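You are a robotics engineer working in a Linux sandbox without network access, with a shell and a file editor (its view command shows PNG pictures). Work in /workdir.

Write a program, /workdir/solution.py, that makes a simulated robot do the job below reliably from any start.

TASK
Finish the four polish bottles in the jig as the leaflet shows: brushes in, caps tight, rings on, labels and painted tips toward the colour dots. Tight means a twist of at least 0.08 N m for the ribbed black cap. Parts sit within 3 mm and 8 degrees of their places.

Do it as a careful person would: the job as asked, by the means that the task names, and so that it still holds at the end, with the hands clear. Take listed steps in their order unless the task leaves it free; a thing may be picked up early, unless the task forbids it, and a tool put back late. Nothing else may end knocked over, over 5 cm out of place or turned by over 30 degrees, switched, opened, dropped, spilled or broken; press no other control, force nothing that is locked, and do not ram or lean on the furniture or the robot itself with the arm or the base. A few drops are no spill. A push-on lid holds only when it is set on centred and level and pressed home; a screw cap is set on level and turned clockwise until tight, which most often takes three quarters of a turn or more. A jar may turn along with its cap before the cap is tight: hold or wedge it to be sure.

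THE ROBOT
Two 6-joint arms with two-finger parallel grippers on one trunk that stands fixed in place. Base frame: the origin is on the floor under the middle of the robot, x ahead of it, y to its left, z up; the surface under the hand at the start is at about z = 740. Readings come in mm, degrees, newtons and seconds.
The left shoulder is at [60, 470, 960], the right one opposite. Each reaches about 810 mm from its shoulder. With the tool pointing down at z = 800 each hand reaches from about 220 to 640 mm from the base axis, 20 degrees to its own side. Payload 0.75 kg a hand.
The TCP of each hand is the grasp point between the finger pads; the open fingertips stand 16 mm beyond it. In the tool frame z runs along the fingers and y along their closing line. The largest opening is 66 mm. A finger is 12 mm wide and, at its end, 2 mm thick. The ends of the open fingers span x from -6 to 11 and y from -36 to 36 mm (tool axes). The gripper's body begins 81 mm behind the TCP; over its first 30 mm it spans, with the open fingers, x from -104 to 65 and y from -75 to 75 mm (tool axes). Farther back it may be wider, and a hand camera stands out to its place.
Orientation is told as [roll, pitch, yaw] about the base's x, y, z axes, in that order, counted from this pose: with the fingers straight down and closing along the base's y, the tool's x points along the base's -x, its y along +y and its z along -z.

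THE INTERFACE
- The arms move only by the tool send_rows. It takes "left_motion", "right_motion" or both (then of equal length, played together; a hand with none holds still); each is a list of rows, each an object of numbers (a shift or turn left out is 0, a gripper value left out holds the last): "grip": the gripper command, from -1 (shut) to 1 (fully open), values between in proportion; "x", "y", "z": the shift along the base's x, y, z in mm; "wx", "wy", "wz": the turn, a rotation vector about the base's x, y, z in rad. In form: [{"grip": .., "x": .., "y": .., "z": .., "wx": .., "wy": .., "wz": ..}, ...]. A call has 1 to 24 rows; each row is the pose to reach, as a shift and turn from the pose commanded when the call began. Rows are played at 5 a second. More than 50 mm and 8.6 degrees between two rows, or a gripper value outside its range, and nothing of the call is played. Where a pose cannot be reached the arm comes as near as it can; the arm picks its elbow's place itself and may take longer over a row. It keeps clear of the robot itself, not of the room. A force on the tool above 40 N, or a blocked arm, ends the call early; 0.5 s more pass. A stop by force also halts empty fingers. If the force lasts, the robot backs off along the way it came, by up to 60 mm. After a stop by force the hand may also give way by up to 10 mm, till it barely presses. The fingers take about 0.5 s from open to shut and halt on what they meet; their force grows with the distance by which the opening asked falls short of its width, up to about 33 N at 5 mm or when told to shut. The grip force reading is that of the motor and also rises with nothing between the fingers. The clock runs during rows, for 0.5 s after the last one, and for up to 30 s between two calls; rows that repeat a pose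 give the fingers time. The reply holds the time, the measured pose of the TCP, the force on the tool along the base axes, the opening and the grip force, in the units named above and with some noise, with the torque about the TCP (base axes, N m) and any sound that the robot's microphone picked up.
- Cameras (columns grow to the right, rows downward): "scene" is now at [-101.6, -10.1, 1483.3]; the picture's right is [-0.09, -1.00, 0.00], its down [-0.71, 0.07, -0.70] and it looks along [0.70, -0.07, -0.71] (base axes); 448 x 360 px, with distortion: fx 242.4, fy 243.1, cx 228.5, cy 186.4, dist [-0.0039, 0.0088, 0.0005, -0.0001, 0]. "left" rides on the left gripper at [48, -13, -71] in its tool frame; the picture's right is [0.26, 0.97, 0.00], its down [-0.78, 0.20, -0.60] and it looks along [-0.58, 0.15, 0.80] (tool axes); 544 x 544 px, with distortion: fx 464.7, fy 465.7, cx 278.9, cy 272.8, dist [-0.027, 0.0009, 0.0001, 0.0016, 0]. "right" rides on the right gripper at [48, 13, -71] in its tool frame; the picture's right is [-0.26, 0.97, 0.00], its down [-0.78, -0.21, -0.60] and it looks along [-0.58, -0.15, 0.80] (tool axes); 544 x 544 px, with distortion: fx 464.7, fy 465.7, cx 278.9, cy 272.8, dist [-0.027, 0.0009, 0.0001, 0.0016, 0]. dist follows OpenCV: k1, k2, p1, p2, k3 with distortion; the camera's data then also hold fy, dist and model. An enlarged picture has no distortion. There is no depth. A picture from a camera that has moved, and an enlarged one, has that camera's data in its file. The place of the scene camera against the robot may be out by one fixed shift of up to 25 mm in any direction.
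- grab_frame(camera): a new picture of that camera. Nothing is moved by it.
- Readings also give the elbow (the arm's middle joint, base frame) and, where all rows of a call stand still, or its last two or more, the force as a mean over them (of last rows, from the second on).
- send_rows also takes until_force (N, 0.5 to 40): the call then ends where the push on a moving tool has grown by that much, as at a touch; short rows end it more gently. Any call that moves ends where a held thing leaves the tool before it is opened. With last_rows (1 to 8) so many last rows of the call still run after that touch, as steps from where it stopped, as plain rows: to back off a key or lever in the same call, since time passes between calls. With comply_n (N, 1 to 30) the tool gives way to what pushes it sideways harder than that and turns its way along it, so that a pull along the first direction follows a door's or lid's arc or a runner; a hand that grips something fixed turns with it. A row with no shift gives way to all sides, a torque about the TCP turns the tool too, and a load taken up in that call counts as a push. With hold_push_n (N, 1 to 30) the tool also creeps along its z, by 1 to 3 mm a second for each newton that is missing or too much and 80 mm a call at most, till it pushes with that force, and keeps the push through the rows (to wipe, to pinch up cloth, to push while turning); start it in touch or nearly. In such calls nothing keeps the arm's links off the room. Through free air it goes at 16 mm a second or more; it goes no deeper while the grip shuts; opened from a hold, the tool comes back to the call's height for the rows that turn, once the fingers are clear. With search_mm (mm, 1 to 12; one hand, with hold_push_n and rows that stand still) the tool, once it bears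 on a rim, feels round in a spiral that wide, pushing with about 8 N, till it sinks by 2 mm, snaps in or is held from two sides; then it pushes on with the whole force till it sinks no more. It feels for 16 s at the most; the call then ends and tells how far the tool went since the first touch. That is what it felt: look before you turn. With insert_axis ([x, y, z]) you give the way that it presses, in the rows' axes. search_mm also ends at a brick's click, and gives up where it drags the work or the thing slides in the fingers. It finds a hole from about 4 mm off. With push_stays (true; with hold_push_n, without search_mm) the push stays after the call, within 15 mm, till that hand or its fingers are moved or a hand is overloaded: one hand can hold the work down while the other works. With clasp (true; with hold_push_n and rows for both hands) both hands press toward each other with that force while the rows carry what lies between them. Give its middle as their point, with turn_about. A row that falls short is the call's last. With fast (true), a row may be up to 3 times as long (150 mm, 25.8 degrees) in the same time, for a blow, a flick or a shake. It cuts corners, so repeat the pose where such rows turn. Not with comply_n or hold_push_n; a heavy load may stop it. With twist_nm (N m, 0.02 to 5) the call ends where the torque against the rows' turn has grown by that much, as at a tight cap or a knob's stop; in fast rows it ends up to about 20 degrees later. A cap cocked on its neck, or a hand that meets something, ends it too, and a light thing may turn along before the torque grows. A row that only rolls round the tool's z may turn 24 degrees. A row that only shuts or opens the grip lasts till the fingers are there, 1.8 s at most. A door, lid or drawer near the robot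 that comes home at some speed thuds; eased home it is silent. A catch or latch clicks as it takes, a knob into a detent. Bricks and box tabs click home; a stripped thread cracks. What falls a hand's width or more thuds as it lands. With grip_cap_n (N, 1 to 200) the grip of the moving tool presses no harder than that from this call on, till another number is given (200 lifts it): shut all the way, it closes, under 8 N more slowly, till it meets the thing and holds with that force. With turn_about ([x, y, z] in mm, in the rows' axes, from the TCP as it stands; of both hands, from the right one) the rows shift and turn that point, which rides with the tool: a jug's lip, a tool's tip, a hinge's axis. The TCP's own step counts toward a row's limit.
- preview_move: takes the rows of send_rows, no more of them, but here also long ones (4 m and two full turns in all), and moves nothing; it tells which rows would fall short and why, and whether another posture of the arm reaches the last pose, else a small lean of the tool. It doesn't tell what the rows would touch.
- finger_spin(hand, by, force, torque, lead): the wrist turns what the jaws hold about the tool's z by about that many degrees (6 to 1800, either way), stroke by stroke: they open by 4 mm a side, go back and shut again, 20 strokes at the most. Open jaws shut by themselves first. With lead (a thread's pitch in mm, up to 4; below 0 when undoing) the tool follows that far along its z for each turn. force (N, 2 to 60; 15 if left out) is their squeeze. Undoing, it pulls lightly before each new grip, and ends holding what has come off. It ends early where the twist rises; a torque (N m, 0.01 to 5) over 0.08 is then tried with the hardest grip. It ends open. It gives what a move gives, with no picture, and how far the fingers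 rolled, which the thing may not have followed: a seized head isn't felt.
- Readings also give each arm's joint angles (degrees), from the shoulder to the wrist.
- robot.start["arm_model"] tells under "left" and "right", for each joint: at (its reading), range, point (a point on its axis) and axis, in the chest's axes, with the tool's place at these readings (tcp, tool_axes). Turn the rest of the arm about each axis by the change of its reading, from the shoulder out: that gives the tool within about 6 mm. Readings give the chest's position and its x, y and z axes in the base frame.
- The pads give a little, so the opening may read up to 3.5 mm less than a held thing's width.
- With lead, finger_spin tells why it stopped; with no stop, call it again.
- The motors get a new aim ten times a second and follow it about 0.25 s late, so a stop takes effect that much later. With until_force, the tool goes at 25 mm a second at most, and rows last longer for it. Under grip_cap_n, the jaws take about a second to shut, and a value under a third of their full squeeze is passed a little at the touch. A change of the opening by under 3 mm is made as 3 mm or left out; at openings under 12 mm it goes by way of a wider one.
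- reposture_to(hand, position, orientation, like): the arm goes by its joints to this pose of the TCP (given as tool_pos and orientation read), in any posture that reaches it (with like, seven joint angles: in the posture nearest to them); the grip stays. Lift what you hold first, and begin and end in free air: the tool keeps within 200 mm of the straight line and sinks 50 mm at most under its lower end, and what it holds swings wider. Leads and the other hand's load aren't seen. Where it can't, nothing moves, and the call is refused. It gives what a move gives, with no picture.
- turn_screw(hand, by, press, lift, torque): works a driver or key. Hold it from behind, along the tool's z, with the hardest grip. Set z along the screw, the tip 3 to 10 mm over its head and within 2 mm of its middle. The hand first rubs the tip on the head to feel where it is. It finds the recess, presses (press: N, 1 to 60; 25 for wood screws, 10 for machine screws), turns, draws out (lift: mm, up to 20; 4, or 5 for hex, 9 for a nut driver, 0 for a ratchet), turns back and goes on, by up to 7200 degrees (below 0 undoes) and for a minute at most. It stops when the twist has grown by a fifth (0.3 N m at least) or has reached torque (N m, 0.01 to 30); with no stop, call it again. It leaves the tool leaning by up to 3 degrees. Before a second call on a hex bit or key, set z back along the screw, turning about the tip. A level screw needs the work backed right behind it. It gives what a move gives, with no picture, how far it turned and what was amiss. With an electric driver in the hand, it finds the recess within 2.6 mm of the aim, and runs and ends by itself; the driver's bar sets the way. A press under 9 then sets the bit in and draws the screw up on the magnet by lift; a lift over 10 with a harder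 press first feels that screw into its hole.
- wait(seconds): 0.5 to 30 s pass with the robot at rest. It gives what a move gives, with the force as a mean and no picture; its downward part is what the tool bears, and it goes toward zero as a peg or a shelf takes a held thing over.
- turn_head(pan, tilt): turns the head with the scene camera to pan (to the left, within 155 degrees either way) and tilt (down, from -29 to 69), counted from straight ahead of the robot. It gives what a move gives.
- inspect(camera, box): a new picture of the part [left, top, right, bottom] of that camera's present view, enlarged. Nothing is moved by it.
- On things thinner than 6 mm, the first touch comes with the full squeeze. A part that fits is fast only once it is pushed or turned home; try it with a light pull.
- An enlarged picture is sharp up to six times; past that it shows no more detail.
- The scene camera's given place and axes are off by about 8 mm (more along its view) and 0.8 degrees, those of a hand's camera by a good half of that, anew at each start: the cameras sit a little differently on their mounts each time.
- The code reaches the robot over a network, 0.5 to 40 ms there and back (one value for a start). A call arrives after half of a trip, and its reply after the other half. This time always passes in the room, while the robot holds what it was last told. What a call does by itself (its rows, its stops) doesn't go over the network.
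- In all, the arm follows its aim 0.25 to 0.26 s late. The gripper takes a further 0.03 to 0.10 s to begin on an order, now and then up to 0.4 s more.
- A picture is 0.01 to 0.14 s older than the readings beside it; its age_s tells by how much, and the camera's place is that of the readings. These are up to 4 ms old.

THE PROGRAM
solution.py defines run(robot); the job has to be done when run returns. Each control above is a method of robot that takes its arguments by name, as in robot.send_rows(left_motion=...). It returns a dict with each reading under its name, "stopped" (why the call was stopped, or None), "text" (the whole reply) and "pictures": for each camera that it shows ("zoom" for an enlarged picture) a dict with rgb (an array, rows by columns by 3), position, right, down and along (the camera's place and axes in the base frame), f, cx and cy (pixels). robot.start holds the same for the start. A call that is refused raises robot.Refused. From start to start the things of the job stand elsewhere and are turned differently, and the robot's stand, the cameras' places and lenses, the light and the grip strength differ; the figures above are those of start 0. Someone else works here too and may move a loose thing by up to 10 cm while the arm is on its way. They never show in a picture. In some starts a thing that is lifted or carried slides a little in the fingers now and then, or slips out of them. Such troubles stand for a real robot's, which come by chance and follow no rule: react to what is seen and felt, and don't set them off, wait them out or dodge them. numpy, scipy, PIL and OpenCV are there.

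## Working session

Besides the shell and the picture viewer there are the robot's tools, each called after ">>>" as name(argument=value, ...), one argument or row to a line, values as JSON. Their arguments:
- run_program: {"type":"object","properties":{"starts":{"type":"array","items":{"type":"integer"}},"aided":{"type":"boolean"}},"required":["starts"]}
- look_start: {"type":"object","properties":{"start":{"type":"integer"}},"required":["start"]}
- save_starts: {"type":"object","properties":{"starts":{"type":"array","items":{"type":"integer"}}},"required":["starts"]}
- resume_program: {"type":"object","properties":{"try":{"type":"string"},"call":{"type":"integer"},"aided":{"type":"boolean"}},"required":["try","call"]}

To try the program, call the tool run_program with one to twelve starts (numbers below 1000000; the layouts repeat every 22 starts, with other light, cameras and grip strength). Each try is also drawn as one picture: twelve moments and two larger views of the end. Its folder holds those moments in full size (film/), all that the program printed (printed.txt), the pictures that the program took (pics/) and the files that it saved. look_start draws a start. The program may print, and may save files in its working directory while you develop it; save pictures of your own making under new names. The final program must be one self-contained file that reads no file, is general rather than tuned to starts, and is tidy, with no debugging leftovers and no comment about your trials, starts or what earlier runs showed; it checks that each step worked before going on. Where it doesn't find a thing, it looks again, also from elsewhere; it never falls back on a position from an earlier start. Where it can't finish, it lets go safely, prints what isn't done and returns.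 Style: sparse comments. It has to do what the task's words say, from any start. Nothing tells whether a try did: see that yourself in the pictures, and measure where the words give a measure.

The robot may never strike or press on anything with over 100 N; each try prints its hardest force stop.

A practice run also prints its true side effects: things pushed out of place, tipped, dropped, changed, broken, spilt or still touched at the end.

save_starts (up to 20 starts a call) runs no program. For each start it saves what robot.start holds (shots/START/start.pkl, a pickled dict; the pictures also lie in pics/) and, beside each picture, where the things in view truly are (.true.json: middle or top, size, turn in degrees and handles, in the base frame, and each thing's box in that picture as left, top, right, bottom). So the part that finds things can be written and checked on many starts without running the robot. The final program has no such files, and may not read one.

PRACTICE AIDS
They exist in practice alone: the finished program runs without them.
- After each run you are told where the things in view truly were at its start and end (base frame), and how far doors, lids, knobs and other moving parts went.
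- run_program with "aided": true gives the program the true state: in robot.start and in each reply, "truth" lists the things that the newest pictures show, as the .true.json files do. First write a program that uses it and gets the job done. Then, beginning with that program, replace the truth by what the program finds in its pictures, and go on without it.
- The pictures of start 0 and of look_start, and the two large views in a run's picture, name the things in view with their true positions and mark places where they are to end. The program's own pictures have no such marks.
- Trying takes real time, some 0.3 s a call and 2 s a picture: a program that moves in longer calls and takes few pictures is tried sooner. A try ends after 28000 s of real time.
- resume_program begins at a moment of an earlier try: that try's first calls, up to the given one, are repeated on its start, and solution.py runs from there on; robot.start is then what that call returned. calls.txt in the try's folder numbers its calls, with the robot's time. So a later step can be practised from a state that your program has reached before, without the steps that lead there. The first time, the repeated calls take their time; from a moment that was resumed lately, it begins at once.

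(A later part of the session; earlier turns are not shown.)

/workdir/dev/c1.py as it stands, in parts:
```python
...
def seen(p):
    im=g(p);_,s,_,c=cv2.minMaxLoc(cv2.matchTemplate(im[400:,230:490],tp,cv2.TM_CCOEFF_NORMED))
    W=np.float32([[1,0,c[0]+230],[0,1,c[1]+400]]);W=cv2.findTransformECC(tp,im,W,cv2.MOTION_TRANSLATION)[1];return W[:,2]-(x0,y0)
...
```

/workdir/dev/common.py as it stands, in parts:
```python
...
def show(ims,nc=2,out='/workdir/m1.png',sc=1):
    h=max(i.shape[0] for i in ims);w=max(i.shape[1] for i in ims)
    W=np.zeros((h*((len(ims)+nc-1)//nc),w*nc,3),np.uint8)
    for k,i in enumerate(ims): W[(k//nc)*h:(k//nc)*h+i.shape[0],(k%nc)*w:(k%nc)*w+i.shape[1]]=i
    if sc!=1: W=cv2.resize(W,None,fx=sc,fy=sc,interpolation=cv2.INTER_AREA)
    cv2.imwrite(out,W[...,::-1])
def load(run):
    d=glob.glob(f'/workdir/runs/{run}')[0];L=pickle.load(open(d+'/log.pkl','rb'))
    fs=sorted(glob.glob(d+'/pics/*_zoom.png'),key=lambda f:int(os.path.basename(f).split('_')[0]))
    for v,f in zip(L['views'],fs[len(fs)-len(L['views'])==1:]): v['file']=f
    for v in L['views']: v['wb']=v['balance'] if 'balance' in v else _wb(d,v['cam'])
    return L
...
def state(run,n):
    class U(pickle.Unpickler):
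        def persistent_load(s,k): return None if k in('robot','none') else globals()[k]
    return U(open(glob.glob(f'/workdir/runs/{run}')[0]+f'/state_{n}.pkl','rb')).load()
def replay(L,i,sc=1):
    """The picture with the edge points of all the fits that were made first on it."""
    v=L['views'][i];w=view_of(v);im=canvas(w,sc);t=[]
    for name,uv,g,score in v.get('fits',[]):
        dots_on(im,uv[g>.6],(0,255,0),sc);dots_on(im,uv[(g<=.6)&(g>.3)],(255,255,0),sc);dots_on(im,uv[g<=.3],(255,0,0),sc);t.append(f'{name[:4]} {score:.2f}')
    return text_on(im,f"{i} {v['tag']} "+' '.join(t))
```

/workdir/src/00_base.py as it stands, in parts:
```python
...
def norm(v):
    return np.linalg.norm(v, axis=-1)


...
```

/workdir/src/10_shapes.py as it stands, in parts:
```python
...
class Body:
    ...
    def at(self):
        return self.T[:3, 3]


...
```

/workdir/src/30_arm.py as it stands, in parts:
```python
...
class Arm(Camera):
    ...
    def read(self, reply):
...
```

View /workdir/m1.png

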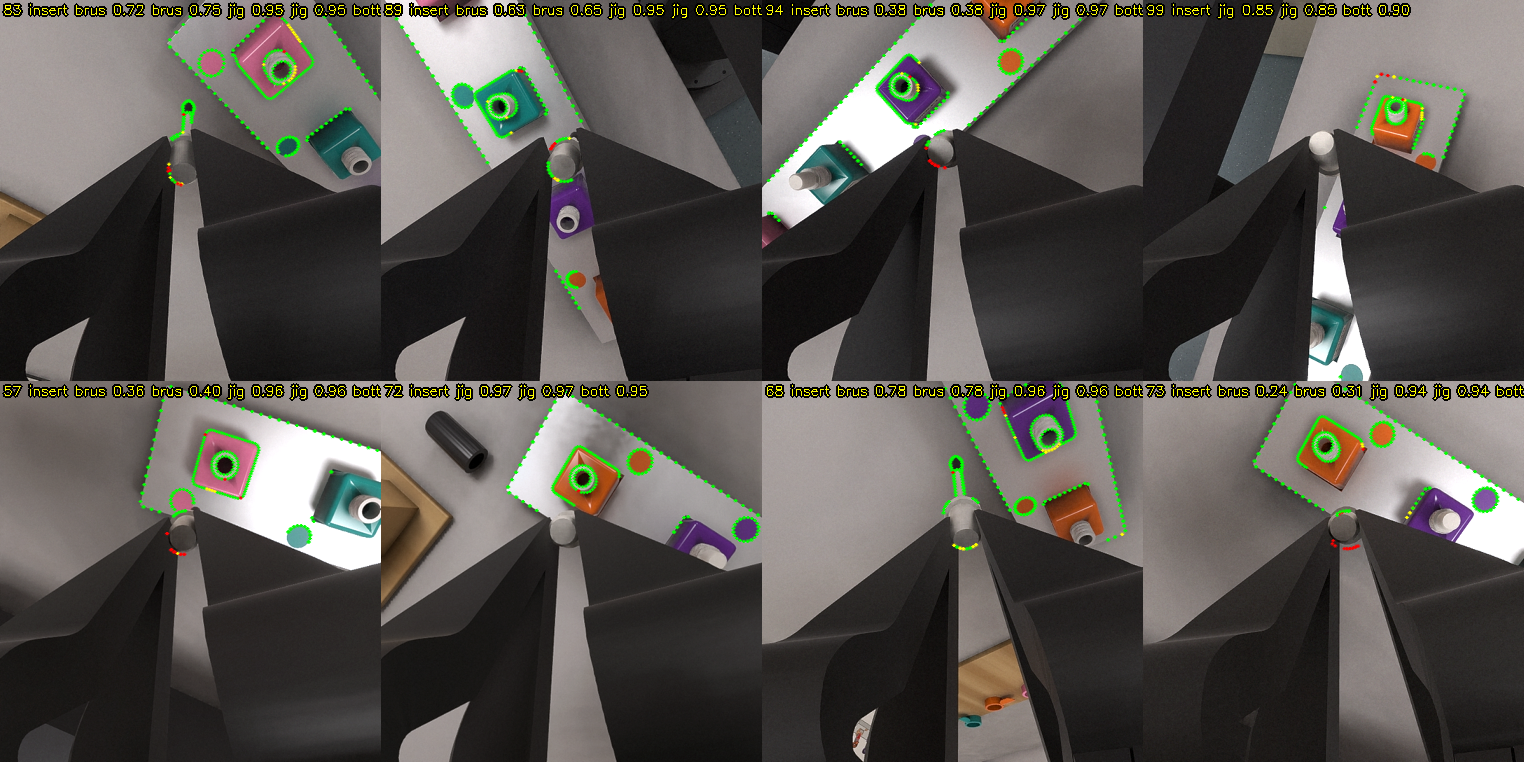

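```bash
cd /workdir && grep -E "^--|brush board|bottle board|capping" layouts.txt | awk '/^--/{printf "\n%s ",$2;next}{sub(/^ +/,"");split($0,a,"[][]");printf "%s [%s] %s| ",substr($1,1,3),a[2],a[5]}'; echo; ls shots | tr '\n' ' '
```

```text
0 bot [576.0, 310.0, 744.0]  -90.0 0 | bru [576.0, -245.0, 765.0]  -90.0 0 | cap [527.0, 71.0, 752.0]  -37.0 0 | 
1 cap [538.0, 131.0, 752.0]  13.0 0 | 
2 cap [552.0, -5.0, 752.0]  156.0 0 | 
3 cap [566.0, 30.0, 752.0]  -90.0 0 | 
4 cap [544.0, -64.0, 752.0]  -171.0 0 | 
5 cap [530.0, 61.0, 752.0]  42.0 0 | 
6 cap [566.0, -39.0, 752.0]  -6.0 0 | 
7 cap [548.0, -37.0, 752.0]  168.0 0 | 
8 cap [553.0, 94.0, 752.0]  -6.0 0 | 
9 cap [555.0, -5.0, 752.0]  -131.0 0 | 
10 cap [537.0, -16.0, 752.0]  148.0 0 | 
11 cap [553.0, 70.0, 752.0]  142.0 0 | 
12 cap [552.0, 1.0, 752.0]  83.0 0 | 
13 cap [524.0, 127.0, 752.0]  -9.0 0 | 
14 bot [576.0, 310.0, 744.0]  -90.0 0 | cap [528.0, -9.0, 752.0]  99.0 0 | 
15 bru [576.0, -245.0, 765.0]  -90.0 0 | cap [532.0, 67.0, 752.0]  42.0 0 | 
16 bru [576.0, -245.0, 765.0]  -90.0 0 | cap [547.0, -53.0, 752.0]  -168.0 0 | 
17 cap [567.0, 20.0, 752.0]  147.0 0 | 
18 cap [593.0, 189.0, 752.0]  2.0 0 | 
19 cap [541.0, 1.0, 752.0]  71.0 0 | 
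20 bot [576.0, 310.0, 744.0]  -90.0 0 | cap [544.0, 99.0, 752.0]  -39.0 0 | 
21 bot [576.0, 310.0, 744.0]  -90.0 0 | cap [578.0, 59.0, 752.0]  82.0 0 | 
0 1 10 11 12 13 14 15 16 17 18 19 2 20 21 3 4 5 6 7 8 9 
```

```bash
cd /workdir && N=70 W=170 ./ln 033_start13 993 1700 | grep -v "find_jig"
```

```text
[993 1587s v186] sight_cap height 30.6 truth [([314.0, -19.0, 803.0], 140.0, 0)] jig [([322.0, 17.0, 752.0], 81.0, 0)]
[997 1596s v188] TROUBLE advance ['cap', 2] the cap is not where it was seen
[1001 1603s v190] plan bla-cap right final False cost 11.9 w 19.8 open 39 tilt 17/18 to (320.0,-240.0,749.9) yaw 36 tilt 90.0
[1005 1612s v191] TROUBLE advance ['cap', 2] the cap has moved
[1018 1635s v197] locate bla-cap (538.6,-238.7,758.1) yaw 47 tilt 90.6 views 4 oriented True [([535.0, -239.0, 758.0], -44.0, 90)]
[1018 1635s v197] plan bla-cap right final False cost 10.1 w 19.8 open 28 tilt 17/17 to (345.0,-290.0,749.9) yaw 90 tilt 90.0
[1024 1650s v198] stopped: stopped in row 6 (right hand): the force on the tool passed its limit at 40 N (the readings are from after the stop); the commanded pose is now
[1024 1650s v198] TROUBLE advance ['cap', 0] the hand met something
[1028 1656s v200] plan bla-cap right final False cost 11.1 w 19.8 open 31 tilt 17/18 to (345.0,-290.0,749.9) yaw 108 tilt 90.0
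[1032 1665s v201] TROUBLE advance ['cap', 2] the cap has moved
[1046 1692s v207] locate bla-cap (544.9,-236.5,758.6) yaw 48 tilt 89.6 views 4 oriented False [([541.0, -237.0, 758.0], -44.0, 90)]
[1046 1692s v207] plan bla-cap right final False cost 8.4 w 19.8 open 36 tilt 15/15 to (320.0,-240.0,749.9) yaw -54 tilt 90.0
[1053 1703s v208] settle 3 [ -5.5 -4.4 -15.5 -1.1 2.1 -0.4]
[1054 1704s v208] stopped: stopped in row 3 (right hand): the force on the tool passed its limit at 40 N (the readings are from after the stop); the commanded pose is now
[1054 1704s v208] TROUBLE advance ['cap', 0] the hand met something
[1067 1728s v214] locate bla-cap (555.7,-233.5,757.8) yaw -33 tilt 90.5 views 4 oriented True [([552.0, -234.0, 758.0], -44.0, 90)]
[1067 1728s v214] plan bla-cap right final False cost 9.5 w 19.8 open 28 tilt 9/9 to (345.0,-290.0,749.9) yaw 90 tilt 90.0
[1075 1745s v215] settle 3 [-0.6 -1.8 -5.9 -0.5 0.4 -0.3]
[1079 1754s v215] TROUBLE advance ['cap', 0] the fingers missed the cap
[1094 1783s v221] locate bla-cap (564.2,-230.0,758.0) yaw 48 tilt 90.5 views 4 oriented True [([560.0, -231.0, 758.0], -44.0, 90)]
[1094 1783s v221] plan bla-cap right final False cost 8.7 w 19.8 open 28 tilt 15/15 to (345.0,-290.0,749.9) yaw 90 tilt 90.0
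[1097 1793s v222] TROUBLE advance ['cap', 2] the cap has moved
[1109 1815s v228] locate bla-cap (558.0,-235.4,758.3) yaw 135 tilt 90.5 views 4 oriented True [([554.0, -236.0, 758.0], -43.0, 90)]
[1109 1815s v228] plan bla-cap right final False cost 9.7 w 19.8 open 31 tilt 12/15 to (345.0,-290.0,749.9) yaw 90 tilt 90.0
[1117 1834s v229] settle 3 [-2.2 -1.3 -6.2 -0.5 0.7 -0.2]
[1118 1836s v229] stopped: stopped in row 7 (right hand): the force on the tool passed its limit at 40 N (the readings are from after the stop); the commanded pose is now
[1118 1836s v229] TROUBLE advance ['cap', 2] the hand met something
[1129 1856s v234] locate bla-cap (565.7,-231.0,758.7) yaw 48 tilt 90.5 views 3 oriented True [([561.0, -232.0, 758.0], -43.0, 90)]
[1129 1856s v234] plan bla-cap right final False cost 7.5 w 19.8 open 36 tilt 15/15 to (345.0,-290.0,749.9) yaw 90 tilt 90.0
[1132 1867s v235] TROUBLE advance ['cap', 0] the cap has moved
[1143 1890s v240] locate bla-cap (560.6,-234.3,758.1) yaw 39 tilt 90.6 views 3 oriented True [([557.0, -235.0, 758.0], -42.0, 90)]
[1143 1890s v240] plan bla-cap right final False cost 8.9 w 19.8 open 28 tilt 15/15 to (345.0,-290.0,749.9) yaw 90 tilt 90.0
[1150 1904s v241] settle 3 [-0.6 2. 3.5 0.1 -0. 0.2]
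[1155 1910s v241] pick bla-cap (561.2,-228.6,758.7) yaw 30 tilt 90.6 opening 18.0 held [1.73 0. 0.18]
[1158 1918s v242] sight_load FAILED
[1164 1924s v242] lower short -0.6 miss [ 0.5 0.5 0.6 -0. -0.2 0.2] F [-6.7, -1.8, 20.1]
[1167 1928s v242] plan bla-cap right final True cost 5.2 w 19.8 open 36 tilt 45/45 to (327.8,53.0,811.0) yaw 126 tilt 0.0
[1176 1942s v243] pick bla-cap (341.7,-294.3,754.9) yaw -102 tilt 90.4 opening 17.7 held [-0.37 -0. 0.59]
[1178 1948s v244] sight_load 0.60 n53 [-5. 0.4 1.4 2.2 -3.9 2.4]
[1184 1959s v244] settle 5 [ 1.7 0.7 4.3 -0.2 0.1 -0.5]
[1186 1961s v244] lower short 17.9 miss [ 1.4 -1.3 -17.9 -0.6 -0.3 -0.2] F [-0.1, -1.0, 13.7]
[1189 1964s v245] sight_load 0.66 n52 [-1.3 0.2 0.5 1. -2.4 0.9]
[1195 1976s v245] settle 5 [ 0. -1.7 -5. -1.3 -0.1 0.3]
[1196 1977s v245] lower short 26.9 miss [ -0.1 -2.4 -26.9 -1.4 -0.2 0.2] F [-3.1, -5.0, 15.6]
[1199 1980s v246] sight_load 0.71 n54 [-2.7 0.2 0.9 -1.3 -8.6 -2.3]
[1207 1991s v246] lower short 12.2 miss [ -1.1 -2.6 -12.2 -0.9 0.2 0.2] F [-3.9, -6.1, 7.3]
[1208 1992s v246] TROUBLE advance ['cap', 2] the cap does not go in
[1213 2002s v249] sight_load 0.95 n60 [-3.8 -0.9 5.7 -0.7 -6.6 -0.8]
[1219 2010s v249] lower short 17.7 miss [ -1.3 -3.5 -17.7 -0.9 0.2 0.2] F [-5.2, -6.1, 6.8]
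[1222 2013s v250] sight_load 0.96 n60 [-0.1 -0. 0.1 -0.1 -0.1 0. ]
[1231 2022s v250] lower short 5.2 miss [-0. -2. -5.2 -0.5 -0. -0.1] F [-1.9, -2.5, 5.3]
[1234 2026s v250] rock True
[1237 2028s v250] lower short 0.6 miss [-1.4 1.3 -0.6 -0.4 -0.1 -0.3] F [-4.1, -4.2, 7.2]
[1244 2042s v251] sight_cap height 38.5 truth [([325.0, 53.0, 811.0], -100.0, 0)] jig [([322.0, 17.0, 752.0], 81.0, 0)]
[1353 2176s v251] stroke 0.18 q5 64
[1354 2178s v251] screw 0.18 calls 107 idle [0.04, 0.13, 0.06, 0.09, 0.13] median 0.08 last [0.09, 0.14, 0.32, 0.37, 0.2, 0.18, 0.31, 0.31, 0.03]
[1358 2184s v252] sight_cap height 31.1 truth [([324.0, 53.0, 803.0], -100.0, 0)] jig [([322.0, 17.0, 752.0], 81.0, 0)]
[1363 2188s v256] find_boards (594.0,311.2,748.0) yaw 179 tilt 0.0 | (626.5,-213.4,748.0) yaw -4 tilt 0.0 racked 0
[1366 2188s v259] survey missing [('brush', 'white', 1)]
[1371 2198s v261] locate bla-cap (544.7,-262.5,758.7) yaw 156 tilt 90.4 views 2 oriented True [([541.0, -262.0, 758.0], -113.0, 90)]
```

```bash
cd /workdir && ./vw 033_start13 167,168,171-175,186,187,190,197,207 4 0.7
```

```text
(no output)
```

View /workdir/m1.png

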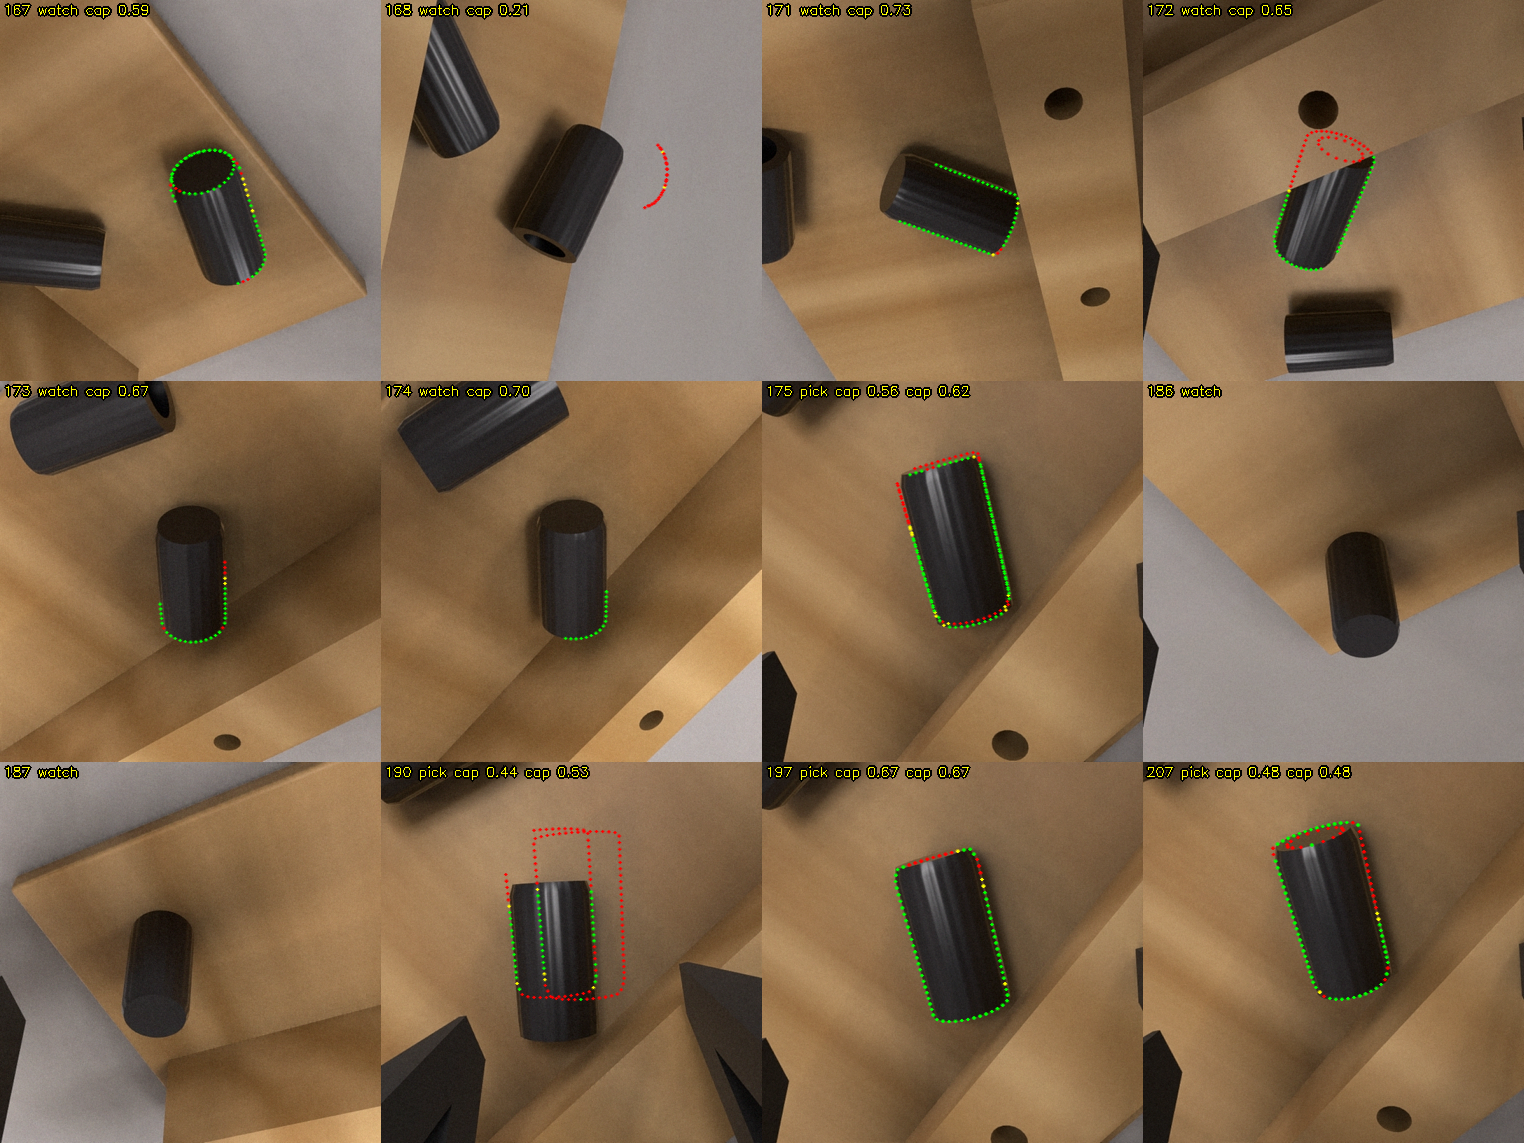

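```bash
cd /workdir && N=40 W=170 ./ln 033_start18 0 200; echo ...; N=80 W=170 ./ln 033_start18 485 1040 | grep -v find_jig
```

```text
[4 6s v2] find_jig (602.6,204.5,765.0) yaw 2 tilt 0.0 remote 442 [([593.0, 189.0, 752.0], 2.0, 0)]
[29 70s v12] find_boards (642.0,353.9,748.0) yaw 2 tilt 0.0 | (636.8,-197.6,748.0) yaw -0 tilt 0.0 racked 4
[37 70s v20] survey missing [('bottle', 'teal', 1), ('ring', 'teal', 1)]
[37 70s v20] == prepare [] real 34
[51 98s v21] stopped: stopped in row 4 (left hand): the arm was blocked (hand on something outside); the commanded pose is now the measured one
[57 106s v23] find_jig (507.7,79.8,765.0) yaw 28 tilt 0.0 remote 249 [([502.0, 79.0, 752.0], 28.0, 0)]
[57 106s v23] pull left slot 0 to [390.51 15.46]
[75 134s v26] find_jig (381.6,65.5,765.0) yaw 38 tilt 0.0 remote 92 [([376.0, 65.0, 752.0], 38.0, 0)]
[75 134s v26] pull left slot 2 to [418.24 99.2 ]
[92 159s v29] find_jig (352.3,-33.4,765.0) yaw 55 tilt 0.0 remote 23 [([347.0, -34.0, 752.0], 55.0, 0)]
[92 159s v29] pull right slot 0 to [ 295.15 -119.4 ]
[97 169s v30] settle 1 [ 0.9 -1.7 0.8 0. -0.2 -0.1]
[109 184s v32] find_jig (294.0,1.9,765.0) yaw 83 tilt 0.0 remote 28 [([289.0, 1.0, 752.0], 83.0, 0)]
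[109 184s v32] pull left slot 3 to [307.59 117.03]
[124 207s v35] find_jig (299.5,-0.6,765.0) yaw 84 tilt 0.0 remote 19 [([295.0, -1.0, 752.0], 84.0, 0)]
[124 207s v35] pull right slot 1 to [312.3 -48.4]
[141 246s v41] == bring_jig [] real 92
[149 270s v44] locate pin-bottle (637.0,439.7,769.0) yaw 135 tilt 16.9 views 3 oriented True [([630.0, 441.0, 768.0], 135.0, 17)]
[149 270s v44] plan pin-bottle left final True cost 2.4 w 28.0 open 44 tilt 33/18 to (286.9,-108.7,773.0) yaw 84 tilt 0.0
[155 280s v45] settle 2 [-1. -1. 0.1 -0.1 0.3 0.2]
[158 285s v45] pick pin-bottle (637.6,439.8,769.5) yaw 135 tilt 17.0 opening 27.4 held [-0.42 0. -0.23]
[160 290s v46] sight_load 0.79 n113 [-0.7 -0.1 0.4 0.1 -0.3 0.1]
[160 290s v46] sight_stack off jig [-0.05 0.04 5.97] yaw -0.0
[174 307s v46] lower short -0.8 miss [-0.5 0.4 0.8 -0.1 0. 0.2] F [-9.0, 19.6, 12.5]
[181 323s v47] confirm OK pin-bottle 0 [([282.0, -109.0, 773.0], 85.0, 0)] jig [([295.0, -1.0, 752.0], 84.0, 0)]
[187 331s v51] find_boards (643.1,351.6,748.0) yaw -177 tilt 0.0 | (640.1,-198.0,748.0) yaw -0 tilt 0.0 racked 4
[195 331s v59] survey missing [('bottle', 'teal', 1), ('ring', 'teal', 1)]
...
[485 818s v101] confirm OK whi-brush 3 [([302.0, 107.0, 785.0], -20.0, 0)] jig [([295.0, -1.0, 752.0], 84.0, 0)]
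[491 831s v103] locate bla-cap (471.0,-244.1,750.4) yaw -80 tilt 89.9 views 2 oriented True [([465.0, -244.0, 750.0], -159.0, 90)]
[491 831s v103] plan bla-cap right final True cost 5.2 w 19.8 open 36 tilt 36/54 to (287.2,-108.0,811.0) yaw 174 tilt 0.0
[500 848s v104] pick bla-cap (471.0,-246.2,750.7) yaw 123 tilt 90.4 opening 19.3 held [-0.4 -0. -0.78]
[503 854s v105] sight_load 0.93 n65 [-0.2 0.1 -0.1 -0.1 0.3 -0.2]
[503 854s v105] sight_jig right FAILED
[503 854s v105] sight_stack FAILED
[503 854s v105] TROUBLE advance ['cap', 0] the jig has moved
[508 863s v108] sight_load 0.93 n65 [-0.1 0. 0.1 0.1 0. -0. ]
[519 876s v108] lower short 0.7 miss [-0.3 -0.2 -0.7 -0.1 0.1 0.2] F [-4.9, -5.3, 8.5]
[525 886s v109] sight_cap height 38.5 truth [([280.0, -109.0, 811.0], 85.0, 0)] jig [([295.0, -1.0, 752.0], 84.0, 0)]
[633 1017s v109] stroke 0.28 q5 47
[634 1019s v109] screw 0.28 calls 106 idle [0.07, 0.07, 0.07, 0.08, 0.11] median 0.11 last [0.13, 0.22, 0.32, 0.42, 0.52, 0.47, 0.32, 0.29, 0.1]
[638 1025s v110] sight_cap height 31.2 truth [([281.0, -108.0, 803.0], 85.0, 0)] jig [([295.0, -1.0, 752.0], 84.0, 0)]
[642 1033s v112] locate bla-cap (568.8,-250.6,758.9) yaw 12 tilt 90.1 views 2 oriented True [([562.0, -250.0, 758.0], 120.0, 90)]
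[642 1033s v112] plan bla-cap right final True cost 5.7 w 19.8 open 36 tilt 27/63 to (294.1,-37.1,811.0) yaw 144 tilt 0.0
[644 1038s v113] TROUBLE advance ['cap', 1] the cap has moved
[652 1051s v117] locate bla-cap (557.4,-193.1,758.1) yaw -24 tilt 90.3 views 2 oriented True []
[652 1051s v117] plan bla-cap right final False cost 10.2 w 36.0 open 52 tilt 27/27 to (320.0,-265.0,749.9) yaw -36 tilt 90.0
[664 1070s v118] pick bla-cap (557.1,-193.7,758.5) yaw -24 tilt 90.4 opening 35.3 held [-2.13 0. 1.09]
[667 1079s v119] sight_load 0.87 n46 [ 0.2 0.1 0.3 -0. 1.1 -1.1]
[672 1083s v119] lower short 0.4 miss [ 1.3 0.8 -0.4 0.4 -0.4 -0.2] F [-5.0, -3.7, 14.0]
[675 1088s v119] plan bla-cap right final True cost 5.3 w 19.8 open 36 tilt 45/45 to (301.2,34.6,811.0) yaw 129 tilt 0.0
[684 1103s v120] pick bla-cap (319.8,-266.8,750.2) yaw 142 tilt 90.3 opening 18.7 held [ 0.9 -0. -0.16]
[687 1111s v121] sight_load 0.89 n63 [-0.4 0.1 -0.4 -0. 0. 0.2]
[698 1126s v121] lower short 6.8 miss [ 1. -1.8 -6.8 -0.5 -0.2 0.3] F [-4.0, -6.4, 9.3]
[703 1131s v121] rock False
[704 1132s v121] lower short 4.9 miss [-1.2 -1.5 -4.9 -0.6 -0.5 0.6] F [-1.6, -4.1, 9.2]
[708 1136s v121] rock True
[710 1138s v121] lower short 0.8 miss [-0.4 -0.1 -0.8 0.3 -0.4 -0.3] F [-7.0, -10.9, 10.8]
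[717 1151s v122] sight_cap height 38.1 truth [] jig [([295.0, -1.0, 752.0], 84.0, 0)]
[827 1285s v122] stroke 0.26 q5 47
[828 1286s v122] screw 0.26 calls 106 idle [0.07, 0.14, 0.09, 0.13, 0.1] median 0.12 last [0.13, 0.21, 0.3, 0.45, 0.53, 0.25, 0.34, 0.39, 0.14]
[832 1292s v123] sight_cap height 32.1 truth [] jig [([295.0, -1.0, 752.0], 84.0, 0)]
[838 1306s v125] TROUBLE advance ['cap', 3] the cap is not where it was seen
[845 1319s v129] TROUBLE advance ['cap', 3] the cap is not where it was seen
[852 1323s v135] find_boards (643.5,352.0,748.0) yaw 3 tilt 0.0 | (640.3,-198.1,748.0) yaw -0 tilt 0.0 racked 0
[854 1323s v137] survey missing [('ring', 'teal', 1)]
[858 1332s v139] locate bla-cap (622.5,-208.6,758.9) yaw -52 tilt 90.3 views 2 oriented True [([616.0, -208.0, 758.0], -60.0, 90)]
[858 1332s v139] plan bla-cap right final True cost 5.7 w 19.8 open 36 tilt 36/54 to (294.0,-36.9,811.0) yaw 144 tilt 0.0
[866 1346s v140] pick bla-cap (621.2,-208.7,759.1) yaw -49 tilt 90.5 opening 18.9 held [ 0.43 -0. -0.06]
[868 1351s v141] sight_load 0.76 n66 [-0.3 0.1 -0.7 -0.1 -1. -0.3]
[878 1363s v141] lower short 4.7 miss [-0.5 -1.9 -4.7 -0.6 -0.1 -0.2] F [-6.5, -7.9, 8.7]
[882 1368s v141] rock True
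[885 1370s v141] lower short 0.4 miss [-2. -1.4 -0.4 0. -0.3 -0.2] F [-1.7, -7.6, 11.3]
[891 1380s v142] sight_cap height 38.1 truth [([289.0, -36.0, 811.0], -50.0, 0)] jig [([295.0, -1.0, 752.0], 84.0, 0)]
[1000 1512s v142] stroke 0.28 q5 47
[1001 1513s v142] screw 0.28 calls 106 idle [0.08, 0.07, 0.14, 0.09, 0.09] median 0.11 last [0.12, 0.15, 0.28, 0.4, 0.37, 0.31, 0.43, 0.5, 0.09]
[1005 1519s v143] sight_cap height 31.1 truth [([288.0, -37.0, 803.0], -50.0, 0)] jig [([295.0, -1.0, 752.0], 84.0, 0)]
[1011 1536s v145] locate bla-cap (640.5,1.2,751.0) yaw -36 tilt 90.1 views 2 oriented True [([636.0, 1.0, 750.0], -130.0, 90)]
[1011 1536s v145] TROUBLE advance ['cap', 3] no way to grasp the cap
[1015 1547s v147] TROUBLE advance ['cap', 3] no way to grasp the cap
[1017 1547s v149] TROUBLE advance ['cap', 3] no way to grasp the cap
[1019 1547s v151] TROUBLE advance ['cap', 3] no way to grasp the cap
[1021 1547s v153] TROUBLE advance ['cap', 3] no way to grasp the cap
[1023 1547s v155] TROUBLE advance ['cap', 3] no way to grasp the cap
[1025 1547s v157] TROUBLE advance ['cap', 3] no way to grasp the cap
[1027 1547s v159] TROUBLE advance ['cap', 3] no way to grasp the cap
[1029 1547s v161] TROUBLE advance ['cap', 3] no way to grasp the cap
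[1031 1547s v163] TROUBLE advance ['cap', 3] no way to grasp the cap
[1037 1571s v167] locate pin-ring (547.4,427.7,752.5) yaw 93 tilt 20.9 views 2 oriented True [([551.0, 429.0, 750.0], 93.0, 22)]
[1037 1571s v167] plan pin-ring left final True cost 3.4 w 28.0 open 44 tilt 27/9 to (286.8,-108.5,790.0) yaw 84 tilt 0.0
```

```bash
cd /workdir && grep -A14 "^-- 18" layouts.txt | head -20; cat runs/033_start18/printed.txt | head; ./vw 033_start18 104,110-116,123,124,127,128 4 0.7
```

```text
-- 18
   bottle brush [527.0, -159.0, 778.0] [12.0, 12.0, 52.0] -90.0 0 
   bottle brush [593.0, -159.0, 778.0] [12.0, 12.0, 52.0] -90.0 0 
   bottle brush [659.0, -159.0, 778.0] [12.0, 12.0, 52.0] -90.0 0 
   bottle brush [725.0, -159.0, 778.0] [12.0, 12.0, 52.0] -90.0 0 
   capping jig [593.0, 189.0, 752.0] [300.0, 66.0, 25.0] 2.0 0 
   orange swatch ring [530.0, 329.0, 753.0] [28.0, 50.0, 11.0] -65.0 0 
   pink swatch ring [551.0, 429.0, 750.0] [28.0, 50.0, 11.0] 93.0 22 
   purple swatch ring [530.0, 382.0, 753.0] [28.0, 50.0, 11.0] -87.0 0 
   ribbed black cap [465.0, -244.0, 750.0] [20.0, 20.0, 36.0] -159.0 90 
   ribbed black cap [518.0, -121.0, 757.0] [20.0, 20.0, 36.0] 118.0 120 
   ribbed black cap [564.0, -251.0, 758.0] [20.0, 20.0, 36.0] 156.0 90 
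   square orange bottle [625.0, 277.0, 772.0] [28.0, 28.0, 48.0] 97.0 0 
   square pink bottle [630.0, 441.0, 768.0] [28.0, 28.0, 48.0] 135.0 17 
   square purple bottle [734.0, 281.0, 772.0] [28.0, 28.0, 48.0] -21.0 0 
Not done (no way to grasp the cap): cap of the orange place, ring of the orange place.
```

View /workdir/m1.png

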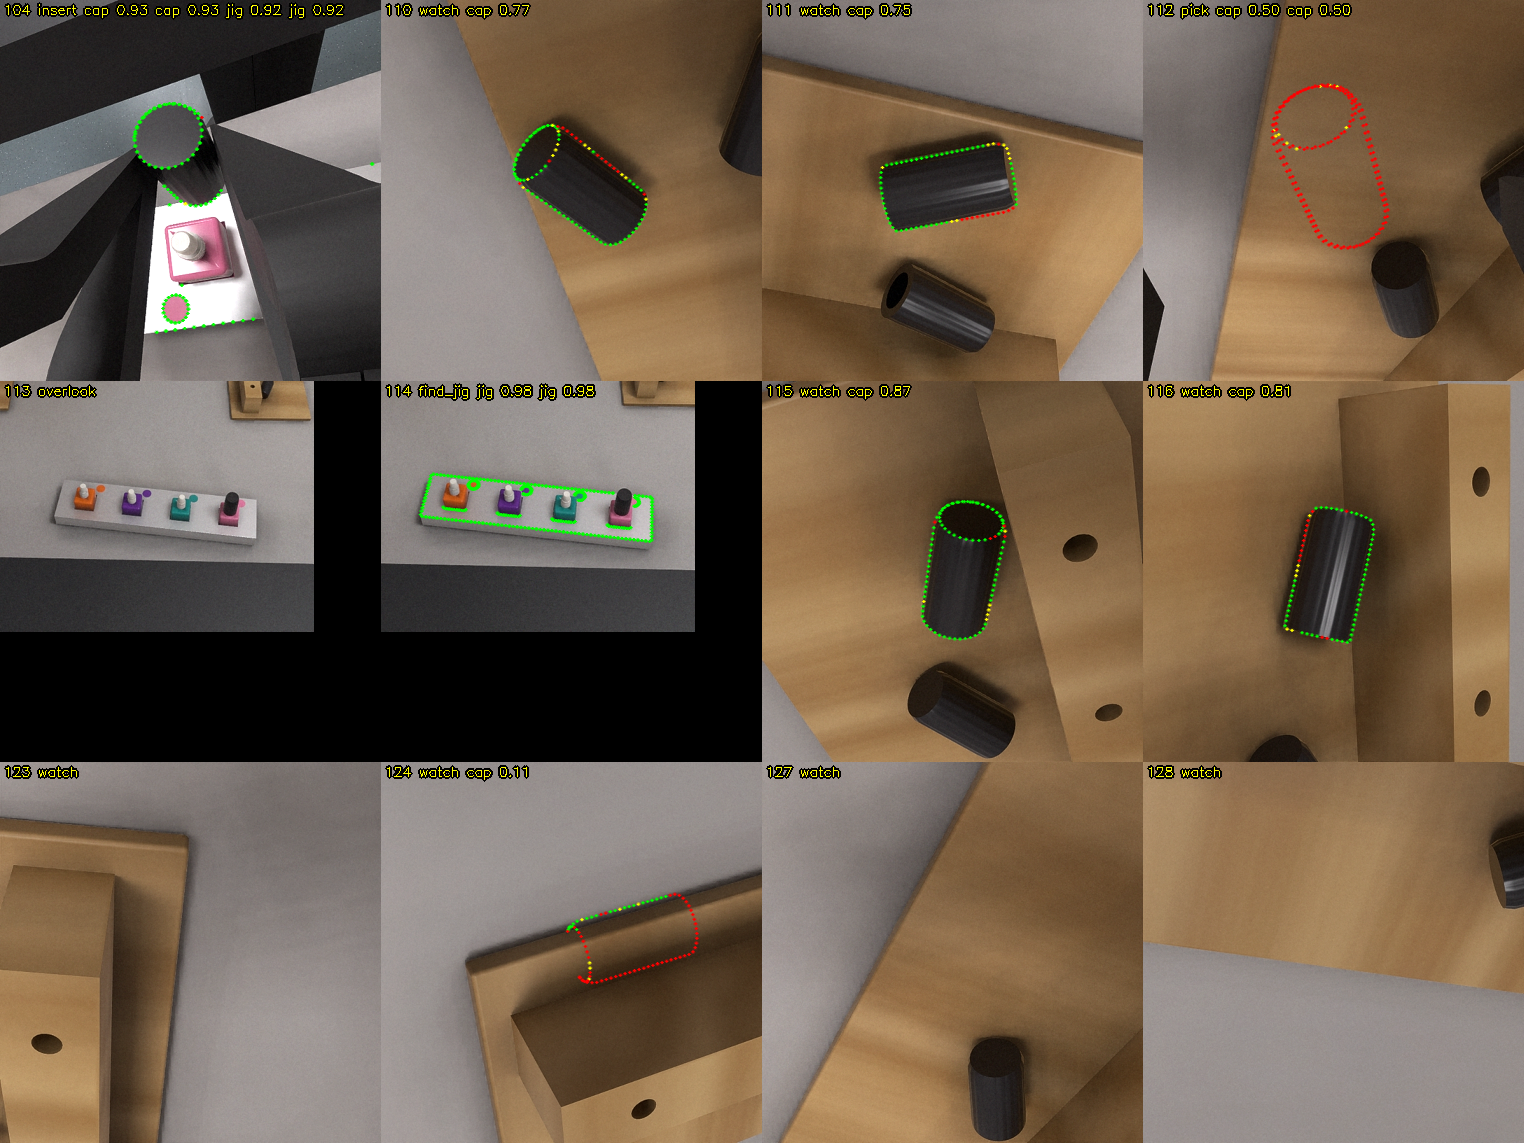

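```bash
cd /workdir && cat > dev/track.py <<'E'
# track RUN name : when the true places of things changed
exec(open('/workdir/dev/common.py').read())
L=load(sys.argv[1]);seen=[]
for i,v in enumerate(L['views']):
    for t in v['truth'] or []:
        if sys.argv[2] in t['name']:
            c=np.array(t['centre'])
            if all(n!=t['name'] or norm(c-s)>4 for n,s in seen): seen.append((t['name'],c));print(i,v['n'],v['cam'],v['tag'],t['name'],t['centre'],t['yaw'],t['tilt'])
E
python3 dev/track.py 033_start18 ribbed | head -30; python3 - <<'E'
exec(open('/workdir/dev/common.py').read())
L=load('033_start18');print(L['views'][12]['truth'][0])
for n in (37,141,485):
    B=state('033_start18',n);print(n,[(p.kind,p.at.round().tolist()) for p in B.parts if p.kind=='cap'])
E
```

```text
0 3 scene overlook ribbed black cap [518.0, -121.0, 757.0] 118.0 120
0 3 scene overlook ribbed black cap [564.0, -251.0, 758.0] 156.0 90
0 3 scene overlook ribbed black cap [465.0, -244.0, 750.0] -159.0 90
89 388 right insert ribbed black cap [636.0, 1.0, 750.0] -130.0 90
104 503 right insert ribbed black cap [264.0, -93.0, 846.0] 86.0 1
105 505 scene overlook ribbed black cap [296.0, -447.0, 918.0] 101.0 54
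108 525 right tighten ribbed black cap [280.0, -109.0, 811.0] 85.0 0
109 638 right watch ribbed black cap [281.0, -108.0, 803.0] 85.0 0
112 644 right pick ribbed black cap [616.0, -209.0, 758.0] -60.0 90
140 868 right insert ribbed black cap [289.0, -16.0, 845.0] -49.0 1
141 891 right tighten ribbed black cap [289.0, -36.0, 811.0] -50.0 0
142 1005 right watch ribbed black cap [288.0, -37.0, 803.0] -50.0 0
{'name': 'capping jig', 'centre': [593.0, 189.0, 752.0], 'size': [300.0, 66.0, 25.0], 'yaw': 2.0, 'tilt': 0, 'foot_top_z': [740.0, 765.0]}
37 [('cap', [557.0, -196.0, 758.0]), ('cap', [571.0, -253.0, 758.0]), ('cap', [471.0, -246.0, 750.0]), ('cap', [525.0, -122.0, 756.0])]
141 [('cap', [557.0, -196.0, 758.0]), ('cap', [571.0, -253.0, 758.0]), ('cap', [471.0, -246.0, 750.0]), ('cap', [525.0, -122.0, 756.0])]
485 [('cap', [557.0, -196.0, 758.0]), ('cap', [571.0, -253.0, 758.0]), ('cap', [471.0, -246.0, 750.0]), ('cap', [525.0, -122.0, 756.0])]
```

```bash
cd /workdir && N=12 W=170 ./ln 033_start18 195 240; N=30 W=150 ./ln 033_start1 610 680 | grep -v find_jig;  python3 dev/track.py 033_start13 brush | tail -5; python3 - <<'E'
exec(open('/workdir/dev/common.py').read())
L=load('033_start1');ims=[]
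for i,v in enumerate(L['views']):
    if v['n'] in (626,631,862): print(i,v['n'],v['tag'],[(f[0],len(f[1]),round(f[3],2)) for f in v.get('fits',[])]);ims.append(replay(L,i,.7))
L=load('033_start18')
for i in (104,12,18,19): v=L['views'][i];print(i,v['n'],v['tag'],[(f[0],len(f[1]),round(f[3],2)) for f in v.get('fits',[])]);ims.append(replay(L,i,.7 if i>100 else .85))
show(ims,4)
E
```

```text
[195 331s v59] survey missing [('bottle', 'teal', 1), ('ring', 'teal', 1)]
[201 340s v62] search missing [('ring', 'teal', 1)]
[207 354s v64] locate tea-bottle (614.5,332.0,771.8) yaw -121 tilt 0.2 views 2 oriented True [([608.0, 334.0, 772.0], -121.0, 0)]
[207 354s v64] plan tea-bottle left final True cost 0.9 w 28.0 open 44 tilt 0/0 to (294.5,-37.3,773.0) yaw 84 tilt 0.0
[218 374s v65] pick tea-bottle (614.0,333.8,772.4) yaw -121 tilt 0.2 opening 27.4 held [ 0.88 0. -0.88]
[221 381s v66] sight_load 0.76 n110 [ 0.2 -0. -1. -0.2 -0.1 0.4]
[221 381s v66] sight_stack off jig [-0.05 0.01 5.38] yaw -0.0
[232 393s v66] lower short 0.5 miss [-0.5 0.6 -0.5 0.1 0. -0. ] F [-3.9, 6.8, 10.9]
[239 410s v67] confirm OK tea-bottle 1 [([288.0, -36.0, 773.0], 84.0, 0)] jig [([295.0, -1.0, 752.0], 84.0, 0)]
[610 974s v83] sight_cap height 31.2 truth [([323.0, -114.0, 803.0], -143.0, 0)] jig [([349.0, -9.0, 752.0], 78.0, 0)]
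[614 982s v85] locate bla-cap (490.2,-297.0,757.9) yaw -120 tilt 90.4 views 2 oriented True [([497.0, -295.0, 758.0], 150.0, 90)]
[614 982s v85] plan bla-cap right final True cost 7.0 w 19.8 open 36 tilt 27/63 to (333.7,-44.0,811.0) yaw 152 tilt 0.0
[623 996s v86] pick bla-cap (489.9,-297.4,757.5) yaw -127 tilt 90.5 opening 18.8 held [-0.12 -0. -0.31]
[626 1002s v87] sight_load 0.91 n70 [ 0.6 0.1 0. 0. -0.2 0.3]
[626 1002s v87] sight_jig right FAILED
[626 1002s v87] sight_stack FAILED
[626 1002s v87] TROUBLE advance ['cap', 1] the jig has moved
[631 1012s v90] sight_load 0.90 n69 [-0.2 -0. 0. -0.1 -0. 0.1]
[631 1012s v90] sight_jig right FAILED
[631 1012s v90] sight_stack FAILED
[631 1012s v90] TROUBLE advance ['cap', 1] the jig has moved
[637 1024s v93] sight_load 0.91 n69 [-0.2 -0. -0. -0.1 0. 0.1]
[637 1024s v93] sight_jig right FAILED
[637 1024s v93] sight_stack FAILED
[637 1024s v93] TROUBLE advance ['cap', 1] the jig has moved
[643 1037s v96] sight_load 0.92 n69 [-0.2 -0. 0.1 -0. -0.1 0. ]
[649 1042s v96] lower short -0.9 miss [-0.8 -0.7 0.9 0.3 0.2 -0.1] F [-6.6, -2.0, 12.5]
[657 1056s v98] locate bla-cap (419.3,-163.0,748.5) yaw 73 tilt 90.2 views 2 oriented True [([427.0, -161.0, 750.0], 153.0, 90)]
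[657 1056s v98] plan bla-cap right final False cost 8.4 w 36.0 open 52 tilt 0/0 to (320.0,-265.0,749.9) yaw -54 tilt 90.0
[667 1074s v99] pick bla-cap (420.9,-162.7,749.7) yaw 64 tilt 90.5 opening 35.2 held [-0.45 0. -0.19]
[669 1077s v100] sight_load 0.90 n46 [-0.1 0. -0.3 -1.5 -0.2 -1.3]
[674 1081s v100] lower short -1.1 miss [ 1.9 1.1 1.1 0.3 -0.3 -0.3] F [-6.7, -8.1, 20.2]
[677 1085s v100] plan bla-cap right final True cost 5.5 w 19.8 open 36 tilt 45/45 to (348.3,25.7,811.0) yaw 123 tilt 0.0
100 628 right insert bottle brush [335.0, 82.0, 842.0] -38.0 57
102 661 scene overlook bottle brush [320.0, -447.0, 919.0] 107.0 98
105 684 left watch bottle brush [323.0, 86.0, 769.0] 43.0 84
244 1189 right insert bottle brush [326.0, 89.0, 769.0] 60.0 84
245 1199 right insert bottle brush [326.0, 57.0, 788.0] -38.0 17
86 626 insert [('cap', 70, np.float64(0.91)), ('cap', 70, np.float64(0.91)), ('jig', 36, np.float64(0.94)), ('jig', 36, np.float64(0.94))]
89 631 insert [('cap', 69, np.float64(0.9)), ('cap', 69, np.float64(0.9)), ('jig', 37, np.float64(0.94)), ('jig', 37, np.float64(0.94))]
108 862 insert [('cap', 75, np.float64(0.91)), ('cap', 75, np.float64(0.91)), ('jig', 32, np.float64(0.94)), ('jig', 32, np.float64(0.93))]
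104 503 insert [('cap', 65, np.float64(0.93)), ('cap', 65, np.float64(0.93)), ('jig', 34, np.float64(0.92)), ('jig', 34, np.float64(0.92))]
12 30 overlook [('bottle', 138, np.float64(0.9)), ('bottle', 139, np.float64(0.3)), ('bottle', 105, np.float64(0.42)), ('bottle', 135, np.float64(0.75)), ('bottle', 104, np.float64(0.36)), ('bottle', 134, np.float64(0.85)), ('bottle', 106, np.float64(0.31)), ('ring', 91, np.float64(0.72)), ('ring', 104, np.float64(0.22)), ('ring', 95, np.float64(0.88)), ('ring', 92, np.float64(0.85)), ('cap', 100, np.float64(0.47))]
18 36 overlook []
19 37 overlook [('bottle', 105, np.float64(0.4)), ('ring', 106, np.float64(0.27))]
```

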